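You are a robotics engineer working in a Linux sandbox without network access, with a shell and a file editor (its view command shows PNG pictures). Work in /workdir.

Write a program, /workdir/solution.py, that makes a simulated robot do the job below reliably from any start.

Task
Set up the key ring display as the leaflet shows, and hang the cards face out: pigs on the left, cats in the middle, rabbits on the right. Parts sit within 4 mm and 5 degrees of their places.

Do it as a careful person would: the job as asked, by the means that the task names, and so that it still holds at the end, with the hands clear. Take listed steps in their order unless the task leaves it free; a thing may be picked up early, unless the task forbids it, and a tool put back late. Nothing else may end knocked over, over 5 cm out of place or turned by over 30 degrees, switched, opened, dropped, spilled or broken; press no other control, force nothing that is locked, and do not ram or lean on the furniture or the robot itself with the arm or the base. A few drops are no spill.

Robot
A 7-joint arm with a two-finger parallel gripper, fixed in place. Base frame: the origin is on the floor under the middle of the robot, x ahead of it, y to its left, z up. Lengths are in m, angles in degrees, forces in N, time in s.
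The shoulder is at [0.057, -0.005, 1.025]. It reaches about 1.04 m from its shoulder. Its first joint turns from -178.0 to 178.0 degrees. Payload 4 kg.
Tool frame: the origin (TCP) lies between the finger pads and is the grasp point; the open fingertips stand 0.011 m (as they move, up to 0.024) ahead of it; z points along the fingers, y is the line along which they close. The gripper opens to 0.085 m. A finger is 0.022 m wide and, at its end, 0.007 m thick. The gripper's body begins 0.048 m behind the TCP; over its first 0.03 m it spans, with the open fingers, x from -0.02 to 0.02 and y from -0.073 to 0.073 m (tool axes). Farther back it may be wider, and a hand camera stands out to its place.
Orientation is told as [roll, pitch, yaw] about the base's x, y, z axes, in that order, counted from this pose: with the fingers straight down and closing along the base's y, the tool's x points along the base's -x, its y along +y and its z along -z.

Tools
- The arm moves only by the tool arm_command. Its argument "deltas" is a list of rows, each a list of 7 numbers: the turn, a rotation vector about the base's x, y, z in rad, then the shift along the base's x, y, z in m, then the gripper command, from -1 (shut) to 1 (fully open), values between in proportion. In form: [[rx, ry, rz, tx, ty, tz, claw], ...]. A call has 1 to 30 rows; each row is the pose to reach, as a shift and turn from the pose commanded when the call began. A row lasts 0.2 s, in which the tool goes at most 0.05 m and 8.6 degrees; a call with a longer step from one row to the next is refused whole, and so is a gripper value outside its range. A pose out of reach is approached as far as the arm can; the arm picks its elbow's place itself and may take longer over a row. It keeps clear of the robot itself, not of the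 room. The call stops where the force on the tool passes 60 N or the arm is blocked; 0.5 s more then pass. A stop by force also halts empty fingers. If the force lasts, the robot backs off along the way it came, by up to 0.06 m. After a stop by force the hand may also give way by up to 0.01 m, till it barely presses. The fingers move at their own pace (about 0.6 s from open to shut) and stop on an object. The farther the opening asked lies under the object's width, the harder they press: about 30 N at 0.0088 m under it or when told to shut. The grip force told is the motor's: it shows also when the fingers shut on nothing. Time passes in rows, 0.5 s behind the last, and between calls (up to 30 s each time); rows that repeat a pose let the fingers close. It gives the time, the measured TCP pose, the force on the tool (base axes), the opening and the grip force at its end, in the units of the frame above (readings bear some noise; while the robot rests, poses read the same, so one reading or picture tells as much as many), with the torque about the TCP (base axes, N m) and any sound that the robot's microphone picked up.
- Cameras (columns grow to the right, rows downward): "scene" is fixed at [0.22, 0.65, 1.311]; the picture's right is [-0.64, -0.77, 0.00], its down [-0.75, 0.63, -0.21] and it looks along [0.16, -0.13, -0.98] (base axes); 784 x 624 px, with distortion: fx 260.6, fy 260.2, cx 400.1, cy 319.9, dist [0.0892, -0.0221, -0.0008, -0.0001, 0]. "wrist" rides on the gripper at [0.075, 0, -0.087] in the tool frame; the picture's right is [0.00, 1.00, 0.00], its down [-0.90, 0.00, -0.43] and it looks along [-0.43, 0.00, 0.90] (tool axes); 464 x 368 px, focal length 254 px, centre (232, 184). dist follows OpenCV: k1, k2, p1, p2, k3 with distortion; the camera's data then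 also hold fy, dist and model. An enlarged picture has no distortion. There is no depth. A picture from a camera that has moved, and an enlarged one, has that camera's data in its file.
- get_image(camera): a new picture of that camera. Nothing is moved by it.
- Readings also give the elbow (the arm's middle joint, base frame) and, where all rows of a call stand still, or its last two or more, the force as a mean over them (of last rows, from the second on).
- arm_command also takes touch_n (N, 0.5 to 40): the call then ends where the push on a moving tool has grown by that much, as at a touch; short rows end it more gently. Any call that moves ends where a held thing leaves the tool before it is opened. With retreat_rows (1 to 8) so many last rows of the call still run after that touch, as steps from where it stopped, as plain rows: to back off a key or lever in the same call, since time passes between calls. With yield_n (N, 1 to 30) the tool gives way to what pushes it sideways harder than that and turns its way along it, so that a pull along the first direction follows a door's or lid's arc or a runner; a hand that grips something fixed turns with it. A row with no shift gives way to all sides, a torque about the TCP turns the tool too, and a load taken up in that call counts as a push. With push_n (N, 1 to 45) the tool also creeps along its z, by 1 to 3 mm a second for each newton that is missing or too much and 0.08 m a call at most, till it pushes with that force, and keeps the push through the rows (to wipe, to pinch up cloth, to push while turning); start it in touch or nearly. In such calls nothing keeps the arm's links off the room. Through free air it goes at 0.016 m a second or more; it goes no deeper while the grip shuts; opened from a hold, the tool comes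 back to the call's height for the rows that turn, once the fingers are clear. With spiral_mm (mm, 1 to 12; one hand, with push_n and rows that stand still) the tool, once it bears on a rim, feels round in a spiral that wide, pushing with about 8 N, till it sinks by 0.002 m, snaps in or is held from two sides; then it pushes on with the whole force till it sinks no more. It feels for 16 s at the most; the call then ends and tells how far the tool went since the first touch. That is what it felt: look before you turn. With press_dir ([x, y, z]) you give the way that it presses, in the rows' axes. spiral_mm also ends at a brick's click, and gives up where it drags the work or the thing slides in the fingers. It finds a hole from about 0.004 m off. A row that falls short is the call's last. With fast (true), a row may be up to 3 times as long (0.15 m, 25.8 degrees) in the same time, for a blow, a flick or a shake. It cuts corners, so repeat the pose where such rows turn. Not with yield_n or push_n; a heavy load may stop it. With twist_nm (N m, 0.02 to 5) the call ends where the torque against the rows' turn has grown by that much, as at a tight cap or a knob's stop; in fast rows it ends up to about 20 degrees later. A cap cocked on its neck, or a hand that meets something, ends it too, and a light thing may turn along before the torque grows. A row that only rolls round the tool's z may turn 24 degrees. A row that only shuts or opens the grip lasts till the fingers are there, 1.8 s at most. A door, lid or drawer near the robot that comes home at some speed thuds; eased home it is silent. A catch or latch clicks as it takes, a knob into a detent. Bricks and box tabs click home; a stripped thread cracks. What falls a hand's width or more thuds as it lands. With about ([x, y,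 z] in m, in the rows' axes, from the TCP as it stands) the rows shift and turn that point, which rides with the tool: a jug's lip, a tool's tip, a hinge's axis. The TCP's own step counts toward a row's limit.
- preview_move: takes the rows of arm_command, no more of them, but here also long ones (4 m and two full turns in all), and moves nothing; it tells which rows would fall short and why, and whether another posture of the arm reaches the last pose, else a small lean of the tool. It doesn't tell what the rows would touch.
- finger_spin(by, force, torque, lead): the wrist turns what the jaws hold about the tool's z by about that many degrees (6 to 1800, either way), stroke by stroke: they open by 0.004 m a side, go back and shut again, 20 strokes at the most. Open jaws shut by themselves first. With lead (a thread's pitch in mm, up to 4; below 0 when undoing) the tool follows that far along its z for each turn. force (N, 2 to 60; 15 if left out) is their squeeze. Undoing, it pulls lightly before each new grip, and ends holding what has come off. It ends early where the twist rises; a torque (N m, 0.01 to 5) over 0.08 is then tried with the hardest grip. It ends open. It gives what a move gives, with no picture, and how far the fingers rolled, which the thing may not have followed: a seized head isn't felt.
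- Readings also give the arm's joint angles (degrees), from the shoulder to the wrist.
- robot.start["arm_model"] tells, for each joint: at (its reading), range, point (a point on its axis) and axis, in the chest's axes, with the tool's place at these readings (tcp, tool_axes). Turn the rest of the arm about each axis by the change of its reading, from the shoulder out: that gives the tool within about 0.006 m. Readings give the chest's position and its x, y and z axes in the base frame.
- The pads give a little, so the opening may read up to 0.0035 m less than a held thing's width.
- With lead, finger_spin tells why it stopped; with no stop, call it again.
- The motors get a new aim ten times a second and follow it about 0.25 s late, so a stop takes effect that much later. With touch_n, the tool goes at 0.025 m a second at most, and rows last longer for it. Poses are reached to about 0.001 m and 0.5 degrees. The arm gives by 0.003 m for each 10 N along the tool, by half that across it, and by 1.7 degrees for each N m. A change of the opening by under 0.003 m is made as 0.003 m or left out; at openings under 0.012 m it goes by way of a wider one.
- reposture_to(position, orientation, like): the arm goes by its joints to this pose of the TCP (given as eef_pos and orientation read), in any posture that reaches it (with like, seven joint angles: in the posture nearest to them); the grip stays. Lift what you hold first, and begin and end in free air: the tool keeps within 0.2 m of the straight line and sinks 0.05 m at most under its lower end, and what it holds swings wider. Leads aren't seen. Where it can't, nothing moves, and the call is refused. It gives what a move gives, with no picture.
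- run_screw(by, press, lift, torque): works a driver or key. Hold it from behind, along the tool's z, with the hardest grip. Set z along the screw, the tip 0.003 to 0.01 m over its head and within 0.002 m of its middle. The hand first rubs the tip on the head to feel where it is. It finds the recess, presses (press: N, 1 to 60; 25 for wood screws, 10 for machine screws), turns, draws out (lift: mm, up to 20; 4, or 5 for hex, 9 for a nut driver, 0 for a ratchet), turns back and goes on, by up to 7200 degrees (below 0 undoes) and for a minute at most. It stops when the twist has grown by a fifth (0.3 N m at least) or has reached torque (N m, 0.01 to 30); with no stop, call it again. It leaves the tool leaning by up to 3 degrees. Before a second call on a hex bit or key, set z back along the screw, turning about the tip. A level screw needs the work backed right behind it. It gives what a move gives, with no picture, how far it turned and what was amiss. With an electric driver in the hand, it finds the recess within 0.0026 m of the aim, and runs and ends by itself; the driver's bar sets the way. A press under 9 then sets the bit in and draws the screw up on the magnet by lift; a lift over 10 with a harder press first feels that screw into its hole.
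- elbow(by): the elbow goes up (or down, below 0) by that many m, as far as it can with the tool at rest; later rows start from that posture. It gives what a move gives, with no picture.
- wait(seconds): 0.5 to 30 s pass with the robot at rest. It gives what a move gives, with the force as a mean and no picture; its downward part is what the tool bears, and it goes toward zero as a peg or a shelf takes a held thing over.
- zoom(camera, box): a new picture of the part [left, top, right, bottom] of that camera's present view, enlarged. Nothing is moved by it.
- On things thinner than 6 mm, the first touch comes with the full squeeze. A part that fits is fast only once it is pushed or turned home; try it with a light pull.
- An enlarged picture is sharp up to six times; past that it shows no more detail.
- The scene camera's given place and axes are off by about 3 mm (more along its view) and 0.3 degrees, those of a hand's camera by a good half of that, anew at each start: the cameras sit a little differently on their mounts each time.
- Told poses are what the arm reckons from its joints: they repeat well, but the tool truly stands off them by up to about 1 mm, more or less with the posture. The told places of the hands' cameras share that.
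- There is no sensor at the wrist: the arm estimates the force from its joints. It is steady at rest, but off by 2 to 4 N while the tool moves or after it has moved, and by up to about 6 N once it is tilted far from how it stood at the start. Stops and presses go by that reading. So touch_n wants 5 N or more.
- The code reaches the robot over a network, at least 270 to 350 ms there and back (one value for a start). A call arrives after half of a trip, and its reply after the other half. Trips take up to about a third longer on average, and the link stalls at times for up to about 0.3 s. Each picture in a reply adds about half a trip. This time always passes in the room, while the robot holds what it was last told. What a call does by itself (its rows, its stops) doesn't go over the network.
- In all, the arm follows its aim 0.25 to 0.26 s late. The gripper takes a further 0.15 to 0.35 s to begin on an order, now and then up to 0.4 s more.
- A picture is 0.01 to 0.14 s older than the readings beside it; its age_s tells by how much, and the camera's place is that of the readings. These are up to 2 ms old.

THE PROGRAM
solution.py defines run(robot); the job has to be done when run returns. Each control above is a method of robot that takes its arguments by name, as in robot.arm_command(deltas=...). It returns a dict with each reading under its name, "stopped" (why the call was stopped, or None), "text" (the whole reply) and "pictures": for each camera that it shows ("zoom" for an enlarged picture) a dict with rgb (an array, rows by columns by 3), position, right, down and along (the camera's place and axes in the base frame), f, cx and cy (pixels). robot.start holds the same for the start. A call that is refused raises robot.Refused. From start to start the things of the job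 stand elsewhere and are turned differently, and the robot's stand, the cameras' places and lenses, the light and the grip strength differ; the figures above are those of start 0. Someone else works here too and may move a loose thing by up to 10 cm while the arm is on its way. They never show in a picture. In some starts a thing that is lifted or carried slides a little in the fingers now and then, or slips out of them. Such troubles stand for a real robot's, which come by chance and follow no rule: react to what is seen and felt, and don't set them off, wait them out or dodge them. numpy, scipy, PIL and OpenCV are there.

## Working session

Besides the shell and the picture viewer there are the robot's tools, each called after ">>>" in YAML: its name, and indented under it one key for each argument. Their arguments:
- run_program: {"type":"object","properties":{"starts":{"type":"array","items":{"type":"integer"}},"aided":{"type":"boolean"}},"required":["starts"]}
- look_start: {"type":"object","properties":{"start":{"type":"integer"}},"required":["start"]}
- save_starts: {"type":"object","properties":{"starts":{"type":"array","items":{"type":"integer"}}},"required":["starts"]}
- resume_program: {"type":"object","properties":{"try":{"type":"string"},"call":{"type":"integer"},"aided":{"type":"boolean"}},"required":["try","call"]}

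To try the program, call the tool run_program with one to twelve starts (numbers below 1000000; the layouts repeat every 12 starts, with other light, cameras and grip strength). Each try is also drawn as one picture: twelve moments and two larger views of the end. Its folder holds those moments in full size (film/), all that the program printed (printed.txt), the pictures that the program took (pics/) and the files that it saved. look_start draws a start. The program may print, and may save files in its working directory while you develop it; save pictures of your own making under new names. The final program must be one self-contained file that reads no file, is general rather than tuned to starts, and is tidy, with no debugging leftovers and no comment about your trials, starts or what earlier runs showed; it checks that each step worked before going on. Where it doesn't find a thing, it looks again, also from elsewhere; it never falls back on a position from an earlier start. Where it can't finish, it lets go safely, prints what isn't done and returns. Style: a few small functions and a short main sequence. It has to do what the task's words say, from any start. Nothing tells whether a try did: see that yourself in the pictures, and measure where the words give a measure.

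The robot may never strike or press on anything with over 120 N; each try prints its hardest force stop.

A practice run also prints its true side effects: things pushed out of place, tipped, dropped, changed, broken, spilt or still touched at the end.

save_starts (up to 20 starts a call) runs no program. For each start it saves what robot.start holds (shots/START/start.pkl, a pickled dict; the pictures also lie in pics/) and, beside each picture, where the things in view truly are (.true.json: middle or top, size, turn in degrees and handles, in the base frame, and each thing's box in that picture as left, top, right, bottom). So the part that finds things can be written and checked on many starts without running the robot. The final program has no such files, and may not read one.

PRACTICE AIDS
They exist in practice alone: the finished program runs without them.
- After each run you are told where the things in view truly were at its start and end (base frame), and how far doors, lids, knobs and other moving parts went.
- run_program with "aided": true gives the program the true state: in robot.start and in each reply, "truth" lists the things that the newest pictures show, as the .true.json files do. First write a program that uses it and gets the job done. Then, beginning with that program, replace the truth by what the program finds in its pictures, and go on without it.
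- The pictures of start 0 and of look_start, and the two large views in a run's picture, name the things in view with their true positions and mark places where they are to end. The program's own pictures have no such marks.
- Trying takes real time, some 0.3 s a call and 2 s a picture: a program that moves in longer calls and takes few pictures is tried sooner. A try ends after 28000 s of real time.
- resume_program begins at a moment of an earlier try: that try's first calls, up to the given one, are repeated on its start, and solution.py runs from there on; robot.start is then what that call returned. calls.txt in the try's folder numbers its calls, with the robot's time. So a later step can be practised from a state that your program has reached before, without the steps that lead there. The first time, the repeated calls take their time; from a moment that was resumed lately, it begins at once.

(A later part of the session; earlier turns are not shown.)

```bash
cd /workdir; ls src dev tmp; wc -l src/*.py; cat src/a_geometry.py src/b_kinematics.py
```

```text
dev:
close.py
close2.py
data.py
e.py
lib.py
mast.py
sub.py
x0.py

src:
a_geometry.py
b_kinematics.py
c_motion.py
d_shapes.py
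e_kit.py
f_vision.py
g_bench.py
h_camera.py
i_plan.py

tmp:
a.png
b.png
bench0.pkl
bench1.pkl
bench10.pkl
bench11.pkl
bench2.pkl
bench3.pkl
bench4.pkl
bench5.pkl
bench6.pkl
bench7.pkl
bench8.pkl
bench9.pkl
c.py
f.py
f2.py
f3.py
m.py
m0.png
m1.png
m2.png
mo.py
mont.py
o1
o2
p.py
s.py
sc.py
sv0.png
sv1.png
sv10.png
sv11.png
sv2.png
sv3.png
sv4.png
sv5.png
sv6.png
sv7.png
sv8.png
sv9.png
t.py
tr.py
v.py
y.py
  150 src/a_geometry.py
   79 src/b_kinematics.py
  118 src/c_motion.py
  105 src/d_shapes.py
  128 src/e_kit.py
  212 src/f_vision.py
  119 src/g_bench.py
  111 src/h_camera.py
  211 src/i_plan.py
 1233 total
"""Sets up the key ring display from its kit and hangs the cards.

Every part is a small model (edges, colours, boxes, grips). Its pose is found by fitting that model to pictures;
a grip is chosen that suits both where the part lies and where it goes, with a rest in between where none does.
Poses are 4x4 matrices in the base frame. A box is the pose that maps the cube from -1 to 1 onto it.
"""
import itertools
import warnings
from dataclasses import dataclass, field

import cv2
import numpy as np
from numpy.linalg import inv, norm
from scipy.spatial.transform import Rotation

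MM = 0.001
X, Y, Z = np.eye(3)
EYE = np.eye(4)
rng = np.random.default_rng(0)


class Trouble(Exception):
    """A step did not work; the bench has to be looked over again."""


# ---------------------------------------------------------------- geometry

def unit(v):
    return v / np.maximum(norm(v, axis=-1, keepdims=True), 1e-12)


def pose(rotation=np.eye(3), origin=np.zeros(3)):
    rotation, origin = np.asarray(rotation), np.asarray(origin)
    T = np.zeros(np.broadcast_shapes(rotation.shape[:-2], origin.shape[:-1]) + (4, 4))
    T[..., :3, :3], T[..., :3, 3], T[..., 3, 3] = rotation, origin, 1
    return T


def shift(v):
    return pose(origin=v)


def at(x=0.0, y=0.0, z=0.0):
    """A shift given in mm."""
    return shift(np.stack(np.broadcast_arrays(x, y, z), -1) * MM)


def spin(vectors):
    vectors = np.asarray(vectors, float)
    return Rotation.from_rotvec(vectors.reshape(-1, 3)).as_matrix().reshape(vectors.shape[:-1] + (3, 3))


def turn(axis, degrees):
    return pose(spin(np.radians(degrees)[..., None] * axis))


def facing(z, x, origin=np.zeros(3)):
    """The pose with this z axis whose x axis is nearest to x."""
    z = unit(np.asarray(z, float))
    y = unit(np.cross(z, x))
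    return pose(np.stack([np.cross(y, z), y, z], -1), origin)


def origin(T):
    return T[..., :3, 3]


def apply(T, points):
    return points @ np.swapaxes(T[..., :3, :3], -1, -2) + T[..., None, :3, 3]


def products(*families):
    """All products of one pose from each family."""
    T = EYE[None]
    for family in families:
        T = (T[:, None] @ np.reshape(family, (1, -1, 4, 4))).reshape(-1, 4, 4)
    return T


def nudged(T, step, axes=np.eye(3)):
    """T turned about its own origin by step[:3] and shifted by step[3:], both along the given axes."""
    return pose(spin(step[..., :3] @ axes.T) @ T[..., :3, :3], origin(T) + step[..., 3:] @ axes.T)


def step_between(A, B):
    """The step that nudges A onto B."""
    turned = B[..., :3, :3] @ np.swapaxes(A[..., :3, :3], -1, -2)
    vectors = Rotation.from_matrix(turned.reshape(-1, 3, 3)).as_rotvec().reshape(turned.shape[:-1])
    return np.concatenate([vectors, np.broadcast_to(origin(B) - origin(A), vectors.shape)], -1)


def apart(A, B):
    """Distance (m) and angle (degrees) between poses."""
    step = step_between(A, B)
    return norm(step[..., 3:], axis=-1), np.degrees(norm(step[..., :3], axis=-1))


def heading(v):
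    return np.degrees(np.arctan2(v[..., 1], v[..., 0]))


def box(x, y, z):
    """A box from its ranges in mm; a single number is a size about the middle."""
    ranges = np.array([(-r / 2, r / 2) if np.isscalar(r) else sorted(r) for r in (x, y, z)]) * MM
    return pose(np.diag(np.diff(ranges)[:, 0] / 2), ranges.mean(1))


CORNERS = np.array(list(itertools.product((-1.0, 1.0), repeat=3)))


def gaps(A, B):
    """A lower bound of the distance between boxes A[i] and B[i], by separating axes; below 0 where they overlap."""
    a, b = np.swapaxes(A[:, :3, :3], 1, 2), np.swapaxes(B[:, :3, :3], 1, 2)
    crossed = np.cross(unit(a)[:, :, None], unit(b)[:, None]).reshape(-1, 9, 3) + 1e-5 * unit(a)[:, :1]
    axes = unit(np.concatenate([a, b, crossed], 1))
    spans = np.concatenate([A[:, :3, :3], B[:, :3, :3], (origin(A) - origin(B))[..., None]], 2)
    along = np.abs(axes @ spans)
    return (along[..., 6] - along[..., :6].sum(-1)).max(1)


def clearance(bodies, obstacles, most=0.03):
    """For each body (a row of boxes), its distance from the nearest obstacle, up to most."""
    result = np.full(len(bodies), most)
    flat = bodies.reshape(-1, 4, 4)
    reach = np.abs(flat[:, :3, :3]).sum(2)
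    for obstacle in obstacles:
        distance = np.abs(origin(flat) - origin(obstacle)) - reach - np.abs(obstacle[:3, :3]).sum(1)
        near = np.flatnonzero((distance < most).all(1))
        near = near[result[near // bodies.shape[1]] > -0.01]
        if len(near):
            found = gaps(flat[near], np.broadcast_to(obstacle, (len(near), 4, 4)))
            np.minimum.at(result, near // bodies.shape[1], found)
    return result


def entering(eye, ways, boxes):
    """After how many times its length each way from the eye first enters a box; inf where it misses all."""
    to_box = inv(boxes)
    start = np.float32(to_box[:, :3] @ np.append(eye, 1))[..., None]
    ways = np.float32(to_box[:, :3, :3]) @ np.float32(ways.T) + np.float32(1e-12)
    first, second = (-1 - start) / ways, (1 - start) / ways
    enter, leave = np.minimum(first, second).max(1), np.maximum(first, second).min(1)
    return np.where((enter > 0) & (enter < leave), enter, np.inf).min(0, initial=np.inf)


def hidden(eye, points, boxes):
    """Which points have a box between them and the eye."""
    return entering(eye, points - eye, boxes) < 1 - 1.5 * MM / norm(points - eye, axis=1)


# ---------------------------------------------------------------- the arm's shape

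SHOULDER = np.array([0.06, 0.0, 1.025])
UPPER_ARM, FOREARM, HAND = 0.4208, 0.3143, 0.3095
JOINT_LIMITS = np.array([172, 122, 100, 142, 170, 114, 168.0])
OPEN = 0.085


def fingertip(width):
    """How far the fingertips stand ahead of the TCP at this opening."""
    return np.interp(width, [0, 0.02, 0.035, 0.046, 0.06, 0.072, OPEN], [24.1, 23.8, 22.6, 21.2, 18.5, 15.3, 11]) * MM


def hand_boxes(width):
    """The two pads, the backs of the fingers, then the rest of the hand up to the wrist, in the tool frame."""
    w, tip = width / 2 / MM, fingertip(width) / MM
    return np.array([box(22, (s * w, s * (w + 7.5)), (tip - 38, tip)) for s in (-1, 1)]
                    + [box(14, (s * w, s * (w + 13.5)), (tip - 38, tip - 7)) for s in (-1, 1)]
                    + [box(28, 2 * w + 34, (tip - 46, tip - 38)), box(39, 2 * w + 70, (tip - 60, tip - 45)),
                       box(39, 124 + 0.6 * w, (-100, tip - 60)), box(76, 84, (-200, -100)),
                       box((-53, -30), 30, (-122, -84)), box((40, 97), 28, (-125, -83)),
                       box((33, 79), 92, (-170, -134)), box(88, 88, (-355, -200))])


def links(joints):
    """Poses of the upper arm, the forearm and the tool for joint angles."""
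    q = np.moveaxis(np.asarray(joints, float), -1, 0)
    upper = shift(SHOULDER) @ turn(Z, q[0]) @ turn(Y, q[1]) @ at(y=-11.8)
    fore = upper @ shift(Z * UPPER_ARM) @ turn(Z, -q[2]) @ turn(Y, q[3]) @ at(y=12.8)
    tool = fore @ shift(Z * FOREARM) @ turn(Z, -q[4]) @ turn(Y, q[5]) @ turn(Z, 180 - q[6]) @ shift(Z * HAND)
    return upper, fore, tool


def arm_boxes(joints):
    upper, fore, _ = links(joints)
    return np.stack([upper @ box(90, 110, (100, 460)), fore @ box(84, 96, (-40, 340))], -3)


def postures(tools, swivels=np.arange(-75.0, 76, 15)):
    """For each tool pose: joint angles for several places of the elbow, and how strained each is (inf: no reach)."""
    to_wrist = (origin(tools) - HAND * tools[:, :3, 2] - SHOULDER)[:, None]
    far = norm(to_wrist, axis=-1, keepdims=True)
    line = to_wrist / far
    foot = (UPPER_ARM ** 2 - FOREARM ** 2 + far ** 2) / (2 * far)
    up, swivel = unit(Z - line * line[..., 2:]), np.radians(swivels)[:, None]
    radius = np.sqrt(np.maximum(UPPER_ARM ** 2 - foot ** 2, 0))
    elbow = unit(foot * line + radius * (np.cos(swivel) * up + np.sin(swivel) * np.cross(line, up)))
    side = np.where((elbow[..., :2] * line[..., :2]).sum(-1) < 0, -1, 1)
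    q1, q2 = heading(elbow * side[..., None]), side * np.degrees(np.arccos(elbow[..., 2]))
    upper = (turn(Z, q1) @ turn(Y, q2))[..., :3, :3]
    fore = (unit(to_wrist - UPPER_ARM * elbow)[..., None, :] @ upper)[..., 0, :]
    q3, q4 = -heading(fore), np.degrees(np.arccos(np.clip(fore[..., 2], -1, 1)))
    wrist = np.swapaxes(upper @ (turn(Z, -q3) @ turn(Y, q4))[..., :3, :3], -1, -2) @ tools[:, None, :3, :3]
    q5, q6 = -heading(wrist[..., 2]), np.degrees(np.arccos(np.clip(wrist[..., 2, 2], -1, 1)))
    q = np.stack([q1, q2, q3, q4, q5, q6, heading(wrist[..., 2, :])], -1)
    q = (np.concatenate([q, q * [1, 1, 1, 1, 1, -1, 1] + [0, 0, 0, 0, 180, 0, 180]], 1) + 180) % 360 - 180
    spare = JOINT_LIMITS - np.abs(q)
    strain = np.abs(q) @ [0, 0, 0.006, 0, 0.003, 0, 0.001] + 0.04 * np.maximum(15 - spare, 0).sum(-1)
    strain += np.maximum(far[..., 0] - 0.70, 0) / 0.02
    return q, np.where((spare > 0).all(-1) & (far[..., 0] < 0.731), strain, np.inf)


def efforts(ways):
    """For ways made of tool poses: the postures at their starts, and the cost of going the way from each."""
    joints, strain = postures(ways.reshape(-1, 4, 4))
    joints, strain = joints.reshape(*ways.shape[:2], -1, 7), strain.reshape(*ways.shape[:2], -1)
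    jumps = np.abs(np.diff(joints, axis=1)).max((1, 3), initial=0)
    return joints[:, 0], strain.max(1) + 0.02 * np.maximum(jumps - 45, 0)


def reaching(tool, joints):
    """The joint angles near the given ones that reach this pose exactly."""
    for _ in range(3):
        tools = links(joints + np.eye(8, 7, -1))[2]
        slopes = step_between(tools[0], tools[1:]).T
        joints = joints + np.linalg.lstsq(slopes, step_between(tools[0], tool), rcond=0.01)[0]
    return joints
```

```bash
cd /workdir; cat src/c_motion.py src/d_shapes.py src/e_kit.py
```

```text
# ---------------------------------------------------------------- moving the arm

FLIP = np.diag([-1.0, 1, -1])
NO_BOXES = np.zeros((0, 4, 4))
STAND = np.array([box((-160, 130), (-100, 210), (600, 750)), box((10, 110), 100, (750, 1000)),
                  box((-160, -35), (90, 210), (750, 1700))])


def between(first, last, degrees=4):
    """Postures along the straight way in joint space."""
    return np.linspace(first, last, int(np.abs(last - first).max() / degrees) + 2)


def swings_wide(first, last):
    """Whether the tool strays too far from the straight line for one reposture."""
    way = origin(links(between(first, last))[2])
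    aside = norm(way - np.linspace(way[0], way[-1], len(way)), axis=1).max()
    return aside > 0.12 or way[:, 2].min() < min(way[0, 2], way[-1, 2]) - 0.03


class Arm:
    """The robot with its last readings, the opening asked of its fingers and the boxes of what it carries."""

    def __init__(self, robot):
        self.robot, self.asked, self.load = robot, OPEN, NO_BOXES
        self.note(robot.start)

    def note(self, reply):
        rotation = Rotation.from_euler("xyz", reply["orientation"], degrees=True).as_matrix()
        self.tool, self.joints = pose(rotation @ FLIP, reply["eef_pos"]), np.array(reply["joint angles"])
        self.width, self.force, self.reply = reply["width"], np.array(reply["force"]), reply
        return reply["stopped"]

    def rows(self, steps, **options):
        claw = float(np.clip(2 * self.asked / OPEN - 1, -1, 1))
        return self.note(self.robot.arm_command(deltas=[[*map(float, step), claw] for step in steps], **options))

    def fingers(self, opening):
        self.asked = opening
        self.rows(np.zeros((4, 6)))

    def line(self, goal, pace=0.025, **options):
        """Go straight to a pose, by pace metres a row. Gives the reason if the move was stopped."""
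        step = step_between(self.tool, goal)
        count = int(max(norm(step[3:]) / pace, np.degrees(norm(step[:3])) / 5)) + 1
        for first in range(0, count, 30):
            stopped = self.rows(step * np.arange(1, min(30, count - first) + 1)[:, None] / count, **options)
            if stopped:
                return stopped

    def go(self, goal, pace=0.025, within=0.5 * MM):
        """Go straight through free air, and make sure of having arrived."""
        for _ in range(3):
            if self.line(goal, pace):
                raise Trouble("the arm met something")
            distance, angle = apart(self.tool, goal)
            if distance < within and angle < 500 * within:
                return
        if distance > within + 2 * MM or angle > 2:
            raise Trouble("the arm fell short of a pose")

    def room(self, joints, obstacles):
        """How far hand, load and arm stay from the obstacles in each of these postures."""
        carried = links(joints)[2][:, None] @ np.concatenate([hand_boxes(self.width), self.load])
        return clearance(np.concatenate([carried, arm_boxes(joints)], 1), np.concatenate([obstacles, STAND]))

    def route(self, goal, obstacles):
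        """Postures from here to the goal with free straight ways between them, or None."""
        ends = np.array([self.joints, goal])
        here, there = self.room(ends, obstacles)
        needed = min(0.025, here, there) - 3 * MM

        def free(first, last):
            return self.room(between(first, last), obstacles).min() >= needed

        if there < 5 * MM or free(*ends):
            return [goal] if there >= 5 * MM else None
        stops = ends[0] + rng.uniform(0, 1, (300, 1)) * (goal - ends[0])
        stops += rng.normal(size=(300, 7)) * rng.uniform(3, 35, (300, 1)) * [0.5, 0.7, 0.5, 0.7, 0.7, 0.7, 0.7]
        stops = stops[(np.abs(stops) < JOINT_LIMITS).all(1) & (stops[:, 3] > 10)]
        stops = stops[self.room(stops, obstacles) > 0.025]
        stops = stops[np.argsort(norm(stops - ends[0], axis=1) + norm(stops - goal, axis=1))]
        leaving, arriving = [], []
        for stop in stops[:80]:
            leaving += [stop] * int(free(ends[0], stop))
            arriving += [stop] * int(free(stop, goal))
            if leaving and arriving and leaving[-1] is arriving[-1]:
                return [stop, goal]
        return next(([a, b, goal] for a in leaving[:6] for b in arriving[:6] if free(a, b)), None)

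    def reposture(self, joints, splits=3):
        """Go by the joints, in halves where the way is too curved for one go."""
        if not (splits and swings_wide(self.joints, joints)):
            tool = links(joints)[2]
            with warnings.catch_warnings():
                warnings.simplefilter("ignore")
                angles = Rotation.from_matrix(tool[:3, :3] @ FLIP).as_euler("xyz", degrees=True)
            try:
                if self.note(self.robot.reposture_to(position=origin(tool).tolist(), orientation=angles.tolist(),
                                                     like=joints.tolist())):
                    raise Trouble("the arm met something on its way")
                return True
            except self.robot.Refused:
                splits = min(splits, 2)
        return splits and self.reposture((self.joints + joints) / 2, splits - 1) and self.reposture(joints, splits - 1)

    def travel(self, goal, obstacles, then=()):
        """Go round the obstacles to a pose, in a posture from which straight moves reach the poses in then."""
        (joints,), (cost,) = efforts(np.array([[goal, *then]]))
        cost += 0.004 * np.abs(joints - self.joints).max(1)
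        cost += 100 * np.maximum(0.02 - clearance(arm_boxes(joints), np.concatenate([obstacles, STAND])), 0)
        for best in np.argsort(cost)[:min(5, np.isfinite(cost).sum())]:
            stops = self.route(reaching(goal, joints[best]), obstacles)
            if stops and all(self.reposture(stop) for stop in stops):
                return
        raise Trouble("the arm found no way")


# ---------------------------------------------------------------- shapes

class Shape:
    """What a thing looks like and the room it takes, built up from pieces given in mm."""

    def __init__(self, name, grain):
        self.name, self.grain = name, grain * MM
        self.edges = np.zeros((0, 4, 3))    # middle, extent, normals of the faces on its two sides
        self.rounded = np.zeros(0, bool)    # such an edge shows only on the outline
        self.spots = np.zeros((0, 2, 3))    # middle, normal times area
        self.colours = np.zeros(0, "U12")
        self.boxes = self.screens = NO_BOXES

    def edge(self, first, last, left, right, rounded=False, weight=1):
        count = int(np.ceil(norm(last - first) / self.grain))
        step = (last - first) / count
        rows = [[first + (i + 0.5) * step, weight * step, left, right] for i in range(count)]
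        self.edges, self.rounded = np.concatenate([self.edges, rows]), np.append(self.rounded, [rounded] * count)

    def paint(self, middles, areas, colour):
        self.spots = np.concatenate([self.spots, np.stack(np.broadcast_arrays(middles, areas), 1)])
        self.colours = np.append(self.colours, [colour] * len(middles))

    def face(self, middle, u, v, colour, weight=1):
        """Paint the rectangle middle +- u +- v, which faces along u x v."""
        counts = [int(np.ceil(norm(side) / self.grain)) for side in (u, v)]
        grid = np.array(list(itertools.product(*[(2 * np.arange(n) + 1) / n - 1 for n in counts])))
        self.paint(middle + grid @ np.array([u, v]), 4 * weight * np.cross(u, v) / len(grid), colour)

    def solid(self, *boxes, screen=True):
        self.boxes = np.concatenate([self.boxes, boxes])
        return self.screened(*boxes) if screen else self

    def screened(self, *boxes):
        self.screens = np.concatenate([self.screens, boxes])
        return self

    def bare(self, region):
        """Take the paint off within a box."""
        kept = np.abs(apply(inv(region), self.spots[:, 0])).max(1) > 1
        self.spots, self.colours = self.spots[kept], self.colours[kept]
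        return self

    def block(self, body, colour):
        middle, sides = origin(body), body[:3, :3].T
        for u, v, w in (np.roll(sides, k, 0) for k in range(3)):
            for s, t in itertools.product((-1, 1), repeat=2):
                self.edge(middle + s * v + t * w - u, middle + s * v + t * w + u, unit(s * v), unit(t * w))
            for s in (-1, 1):
                self.face(middle + s * w, s * u, v, colour)
        return self.solid(body)

    def line(self, points, normal, weight=1):
        points = np.array(points) * MM
        for first, last in zip(points, points[1:]):
            self.edge(first, last, normal, normal, weight=weight)
        return self

    def mark(self, place, width, height, colour=None, round=False, weight=1):
        """An outline in the xy plane of place, such as a label or the rim of a hole, and the colour within it."""
        angles = np.radians(np.arange(0, 361, 22.5) if round else np.arange(45, 406, 90))
        rim = np.stack([width * np.cos(angles), height * np.sin(angles), 0 * angles], 1) * (0.51 if round else 0.7071)
        self.line(apply(place, rim * MM) / MM, place[:3, 2], weight)
        if colour:
            self.bare(place @ box(width, height, 1))
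            half = MM * (0.35 if round else 0.5)
            self.face(origin(place), place[:3, 0] * width * half, place[:3, 1] * height * half, colour, weight)
        return self

    def turned(self, profile, colour, rounded=False):
        """A body turned about z; its profile lists radius and height from the bottom up."""
        profile = np.array(profile) * MM
        slopes = unit(np.diff(profile, axis=0))[:, ::-1] * [1, -1]

        def around(point, degrees):
            return np.array([point[0] * np.cos(np.radians(degrees)), point[0] * np.sin(np.radians(degrees)), point[1]])

        for angle, (i, slope) in itertools.product(range(0, 360, 20), enumerate(slopes)):
            low, high = profile[i], profile[i + 1]
            self.edge(around(low, angle), around(high, angle), around(slope, angle - 10), around(slope, angle + 10), True)
            if i:
                self.edge(around(low, angle - 10), around(low, angle + 10), around(slopes[i - 1], angle),
                          around(slope, angle), rounded)
            if angle % 60 == 0:
                count = int(np.ceil(norm(high - low) / self.grain / 2))
                middles = [around(low + (high - low) * (k + 0.5) / count, angle + 20 * k) for k in range(count)]
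                area = norm(high - low) * (low[0] + high[0]) * np.pi / 6 / count
                self.paint(np.array(middles), area * np.array([around(slope, angle + 20 * k) for k in range(count)]), colour)
        return self


def joined(*pieces):
    """One shape out of (shape, pose) pairs."""
    whole = Shape(pieces[0][0].name, 0)
    for shape, T in pieces:
        for name in ("edges", "spots"):
            rows = getattr(shape, name) @ T[:3, :3].T
            rows[:, 0] += origin(T)
            setattr(whole, name, np.concatenate([getattr(whole, name), rows]))
        whole.rounded, whole.colours = np.append(whole.rounded, shape.rounded), np.append(whole.colours, shape.colours)
        whole.boxes = np.concatenate([whole.boxes, T @ shape.boxes])
        whole.screens = np.concatenate([whole.screens, T @ shape.screens])
    return whole


# ---------------------------------------------------------------- the kit
# Each part has the axes it will have in the display: x to the right, y to the back, z up.

FRONT = turn(X, 90)
HALF_TURNS = np.array([EYE, turn(X, 180), turn(Y, 180), turn(Z, 180)])
SPINS = turn(Z, np.arange(0.0, 360, 15))
COLUMNS = (-62, 0, 62)


@dataclass(eq=False)
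class Kind:
    """A kind of thing: its shape and colour, how many there are, how it can lie, and which turns leave it the same."""
    shape: Shape
    colour: str
    count: int
    lies: list
    alike: np.ndarray = field(default_factory=lambda: EYE[None])
    same: np.ndarray = field(default_factory=lambda: EYE[None])
    least: tuple = (0.45, 0.45, 0.01)


@dataclass(eq=False)
class Thing:
    kind: Kind
    pose: np.ndarray

    @property
    def boxes(self):
        return self.pose @ self.kind.shape.boxes

    @property
    def screens(self):
        return self.pose @ self.kind.shape.screens


def plinth():
    shape = Shape("plinth", 12).block(box(280, 115, 30), "red wood")
    for x in (-110, 110):
        shape.mark(at(x, 12.5, 15), 31.3, 31.3, weight=4)
    return shape.mark(at(y=-57.5) @ FRONT, 152, 20, "grey")


def post():
    shape = Shape("post", 9).block(box(30, 30, (-109, 111)), "red wood")
    shape.line([(15, 8.2, 111), (15, 8.2, -87), (15, -8.2, -87), (15, -8.2, 111)], X)
    shape.line([(15, 8.2, -87), (15, -8.2, -87)], X, weight=5)
    shape.line([(15, 8.2, 111), (6.2, 8.2, 111), (6.2, -8.2, 111), (15, -8.2, 111)], Z, weight=3)
    return shape.mark(at(-4.5, 0, 111), 8.8, 8.8, round=True, weight=3)


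def panel():
    shape = Shape("panel", 10).block(box(206, 15, 84), "pale wood")
    for x in COLUMNS:
        shape.mark(at(x, -7.5, 28) @ FRONT, 8.7, 8.9, "dark", round=True, weight=3)
    return shape


def header():
    shape = Shape("header", 9).block(box(206, 15, 52), "green")
    for x, top in ((-76, 12), (-67.5, 7), (-58, 9), (-48, 9), (-37.5, 12), (3.5, 12), (14, 6), (47, 6), (55, 6), (63, 6)):
        shape.face(np.array([x, -7.5, (top - 6) / 2]) * MM, X * 0.7 * MM, Z * (top + 6) / 2 * MM, "-green", weight=12)
    return shape


def finial():
    egg = [(10.6 * np.sin(a), -14.2 * np.cos(a)) for a in np.radians(np.arange(20, 181, 16))]
    shape = Shape("finial", 3).turned([(0, -21), (4, -21), (4, -13)], "").bare(box(50, 50, 50))
    shape.turned(egg, "white", rounded=True).screened(box(13, 13, 17))
    return shape.solid(box(19, 19, (-13, 14)), box(7.6, 7.6, (-21, -13)), screen=False)


def peg():
    profile = [(0, -25), (3, -25), (4, -24), (4, 24), (3, 25), (0, 25)]
    return Shape("peg", 4).turned(profile, "dark wood").bare(box(9, 9, (24, 26))).solid(box(7.6, 7.6, 50), screen=False).screened(box(6, 6, 48))


def card(colour):
    shape = Shape(colour + " card", 4).block(box(46, 2.3, 76), colour).solid(box(20, (-13, -1), (-22, -2)))
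    shape.mark(at(0, -1.15, -4.5) @ FRONT, 41, 41, "grey").bare(box(26, 9, (-25, 2)))
    for side in (FRONT, inv(FRONT)):
        shape.mark(at(z=26.3) @ side @ at(z=1.15), 12, 12, "-" + colour, round=True, weight=3)
    return shape


def holder(name, size, places, opening, round=False):
    """A block of the kit, with its origin under its middle and slots or holes in its top."""
    shape = Shape(name, 11).block(box(*size[:2], (0, size[2])), "pale wood")
    shape.colours[shape.spots[:, 1, 2] > 0] = "bright wood"
    for x, y in places:
        shape.mark(at(x, y, size[2]), *opening, round=round)
    return Kind(shape, "bright wood", 1, [EYE], least=(0.4, 0.05, 0.05))


def leaflet():
    sheet = Shape("leaflet", 20).block(box(420, (0, 3), (0, 297)), "white")
    return joined((sheet, turn(X, -30))).solid(box(420, (60, 150), (0, 90)), screen=False)


FLAT = [turn(X, 90), turn(X, -90)]
PLINTH = Kind(plinth(), "red wood", 1, [EYE], HALF_TURNS[::3], least=(0.55, 0.3, 0.01))
POST = Kind(post(), "red wood", 2, [turn(Y, -90), EYE], products(HALF_TURNS[:2], SPINS[::6]), least=(0.55, 0.3, 0.01))
PANEL = Kind(panel(), "pale wood", 2, [EYE, *FLAT], HALF_TURNS)
HEADER = Kind(header(), "green", 1, [EYE, turn(Y, 90), *FLAT], HALF_TURNS, least=(0.35, 0.5, 0.01))
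FINIAL = Kind(finial(), "white", 2, [EYE, turn(X, 84)], same=SPINS)
PEG = Kind(peg(), "dark wood", 6, [FRONT], same=products(HALF_TURNS[:2], SPINS), least=(0.6, 0.15, 0.01))
CARDS = [Kind(card(colour), colour, 2, FLAT * 2 + list(turn(X, np.array([30.0, 60, 120, -30, -60, -120]))), HALF_TURNS)
         for colour in ("pink", "yellow", "blue")]

RACK_SLOTS = [(0, y) for y in (-55, 0, 55)]
CARD_SLOTS = list(itertools.product((-80, 0, 80), (-35, 35)))
PEG_HOLES = list(itertools.product((-82.5, -27.5, 27.5, 82.5), (-27.5, 27.5)))
RACK = holder("rack", (230, 150, 20), RACK_SLOTS, (209, 18))
CARD_BLOCK = holder("card block", (230, 110, 18), CARD_SLOTS, (48, 3.4))
PEG_BLOCK = holder("peg block", (210, 100, 20), PEG_HOLES, (9, 9), round=True)
LEAFLET = Kind(leaflet(), "white", 1, [EYE], least=(0.4, 0.35, 0.01))

# How the kit is packed on its board, and where in each holder the parts stand.
PACKING = {RACK: at(-295.6, 73.5), CARD_BLOCK: at(295, 75.7), PEG_BLOCK: at(290.3, -89)}
BENCH_HEIGHT = 0.75
BOARD, TABLE = box(880, 330, (-9, 0)), box(1400, (-230, 700), (-300, -9))
SLOTS = {**{kind: (RACK, products(at(*np.transpose(RACK_SLOTS), height), HALF_TURNS[::3]), 14)
            for kind, height in ((PANEL, 48), (HEADER, 32))},
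         PEG: (PEG_BLOCK, at(*np.transpose(PEG_HOLES), 31), 14), FINIAL: (PEG_BLOCK, at(*np.transpose(PEG_HOLES), 32.8), 8.2),
         **{kind: (CARD_BLOCK, products(at(*np.transpose(CARD_SLOTS), 43), HALF_TURNS[::3]), 13) for kind in CARDS}}
LAID_OUT = {POST: at(-290, np.array([-62, -127]), 15) @ turn(Y, -90),
            LEAFLET: products(at(x=np.arange(-400, 401, 20)), at(y=np.arange(190, 331, 14), z=-9), turn(Z, np.arange(-15.0, 16, 5)))}
```

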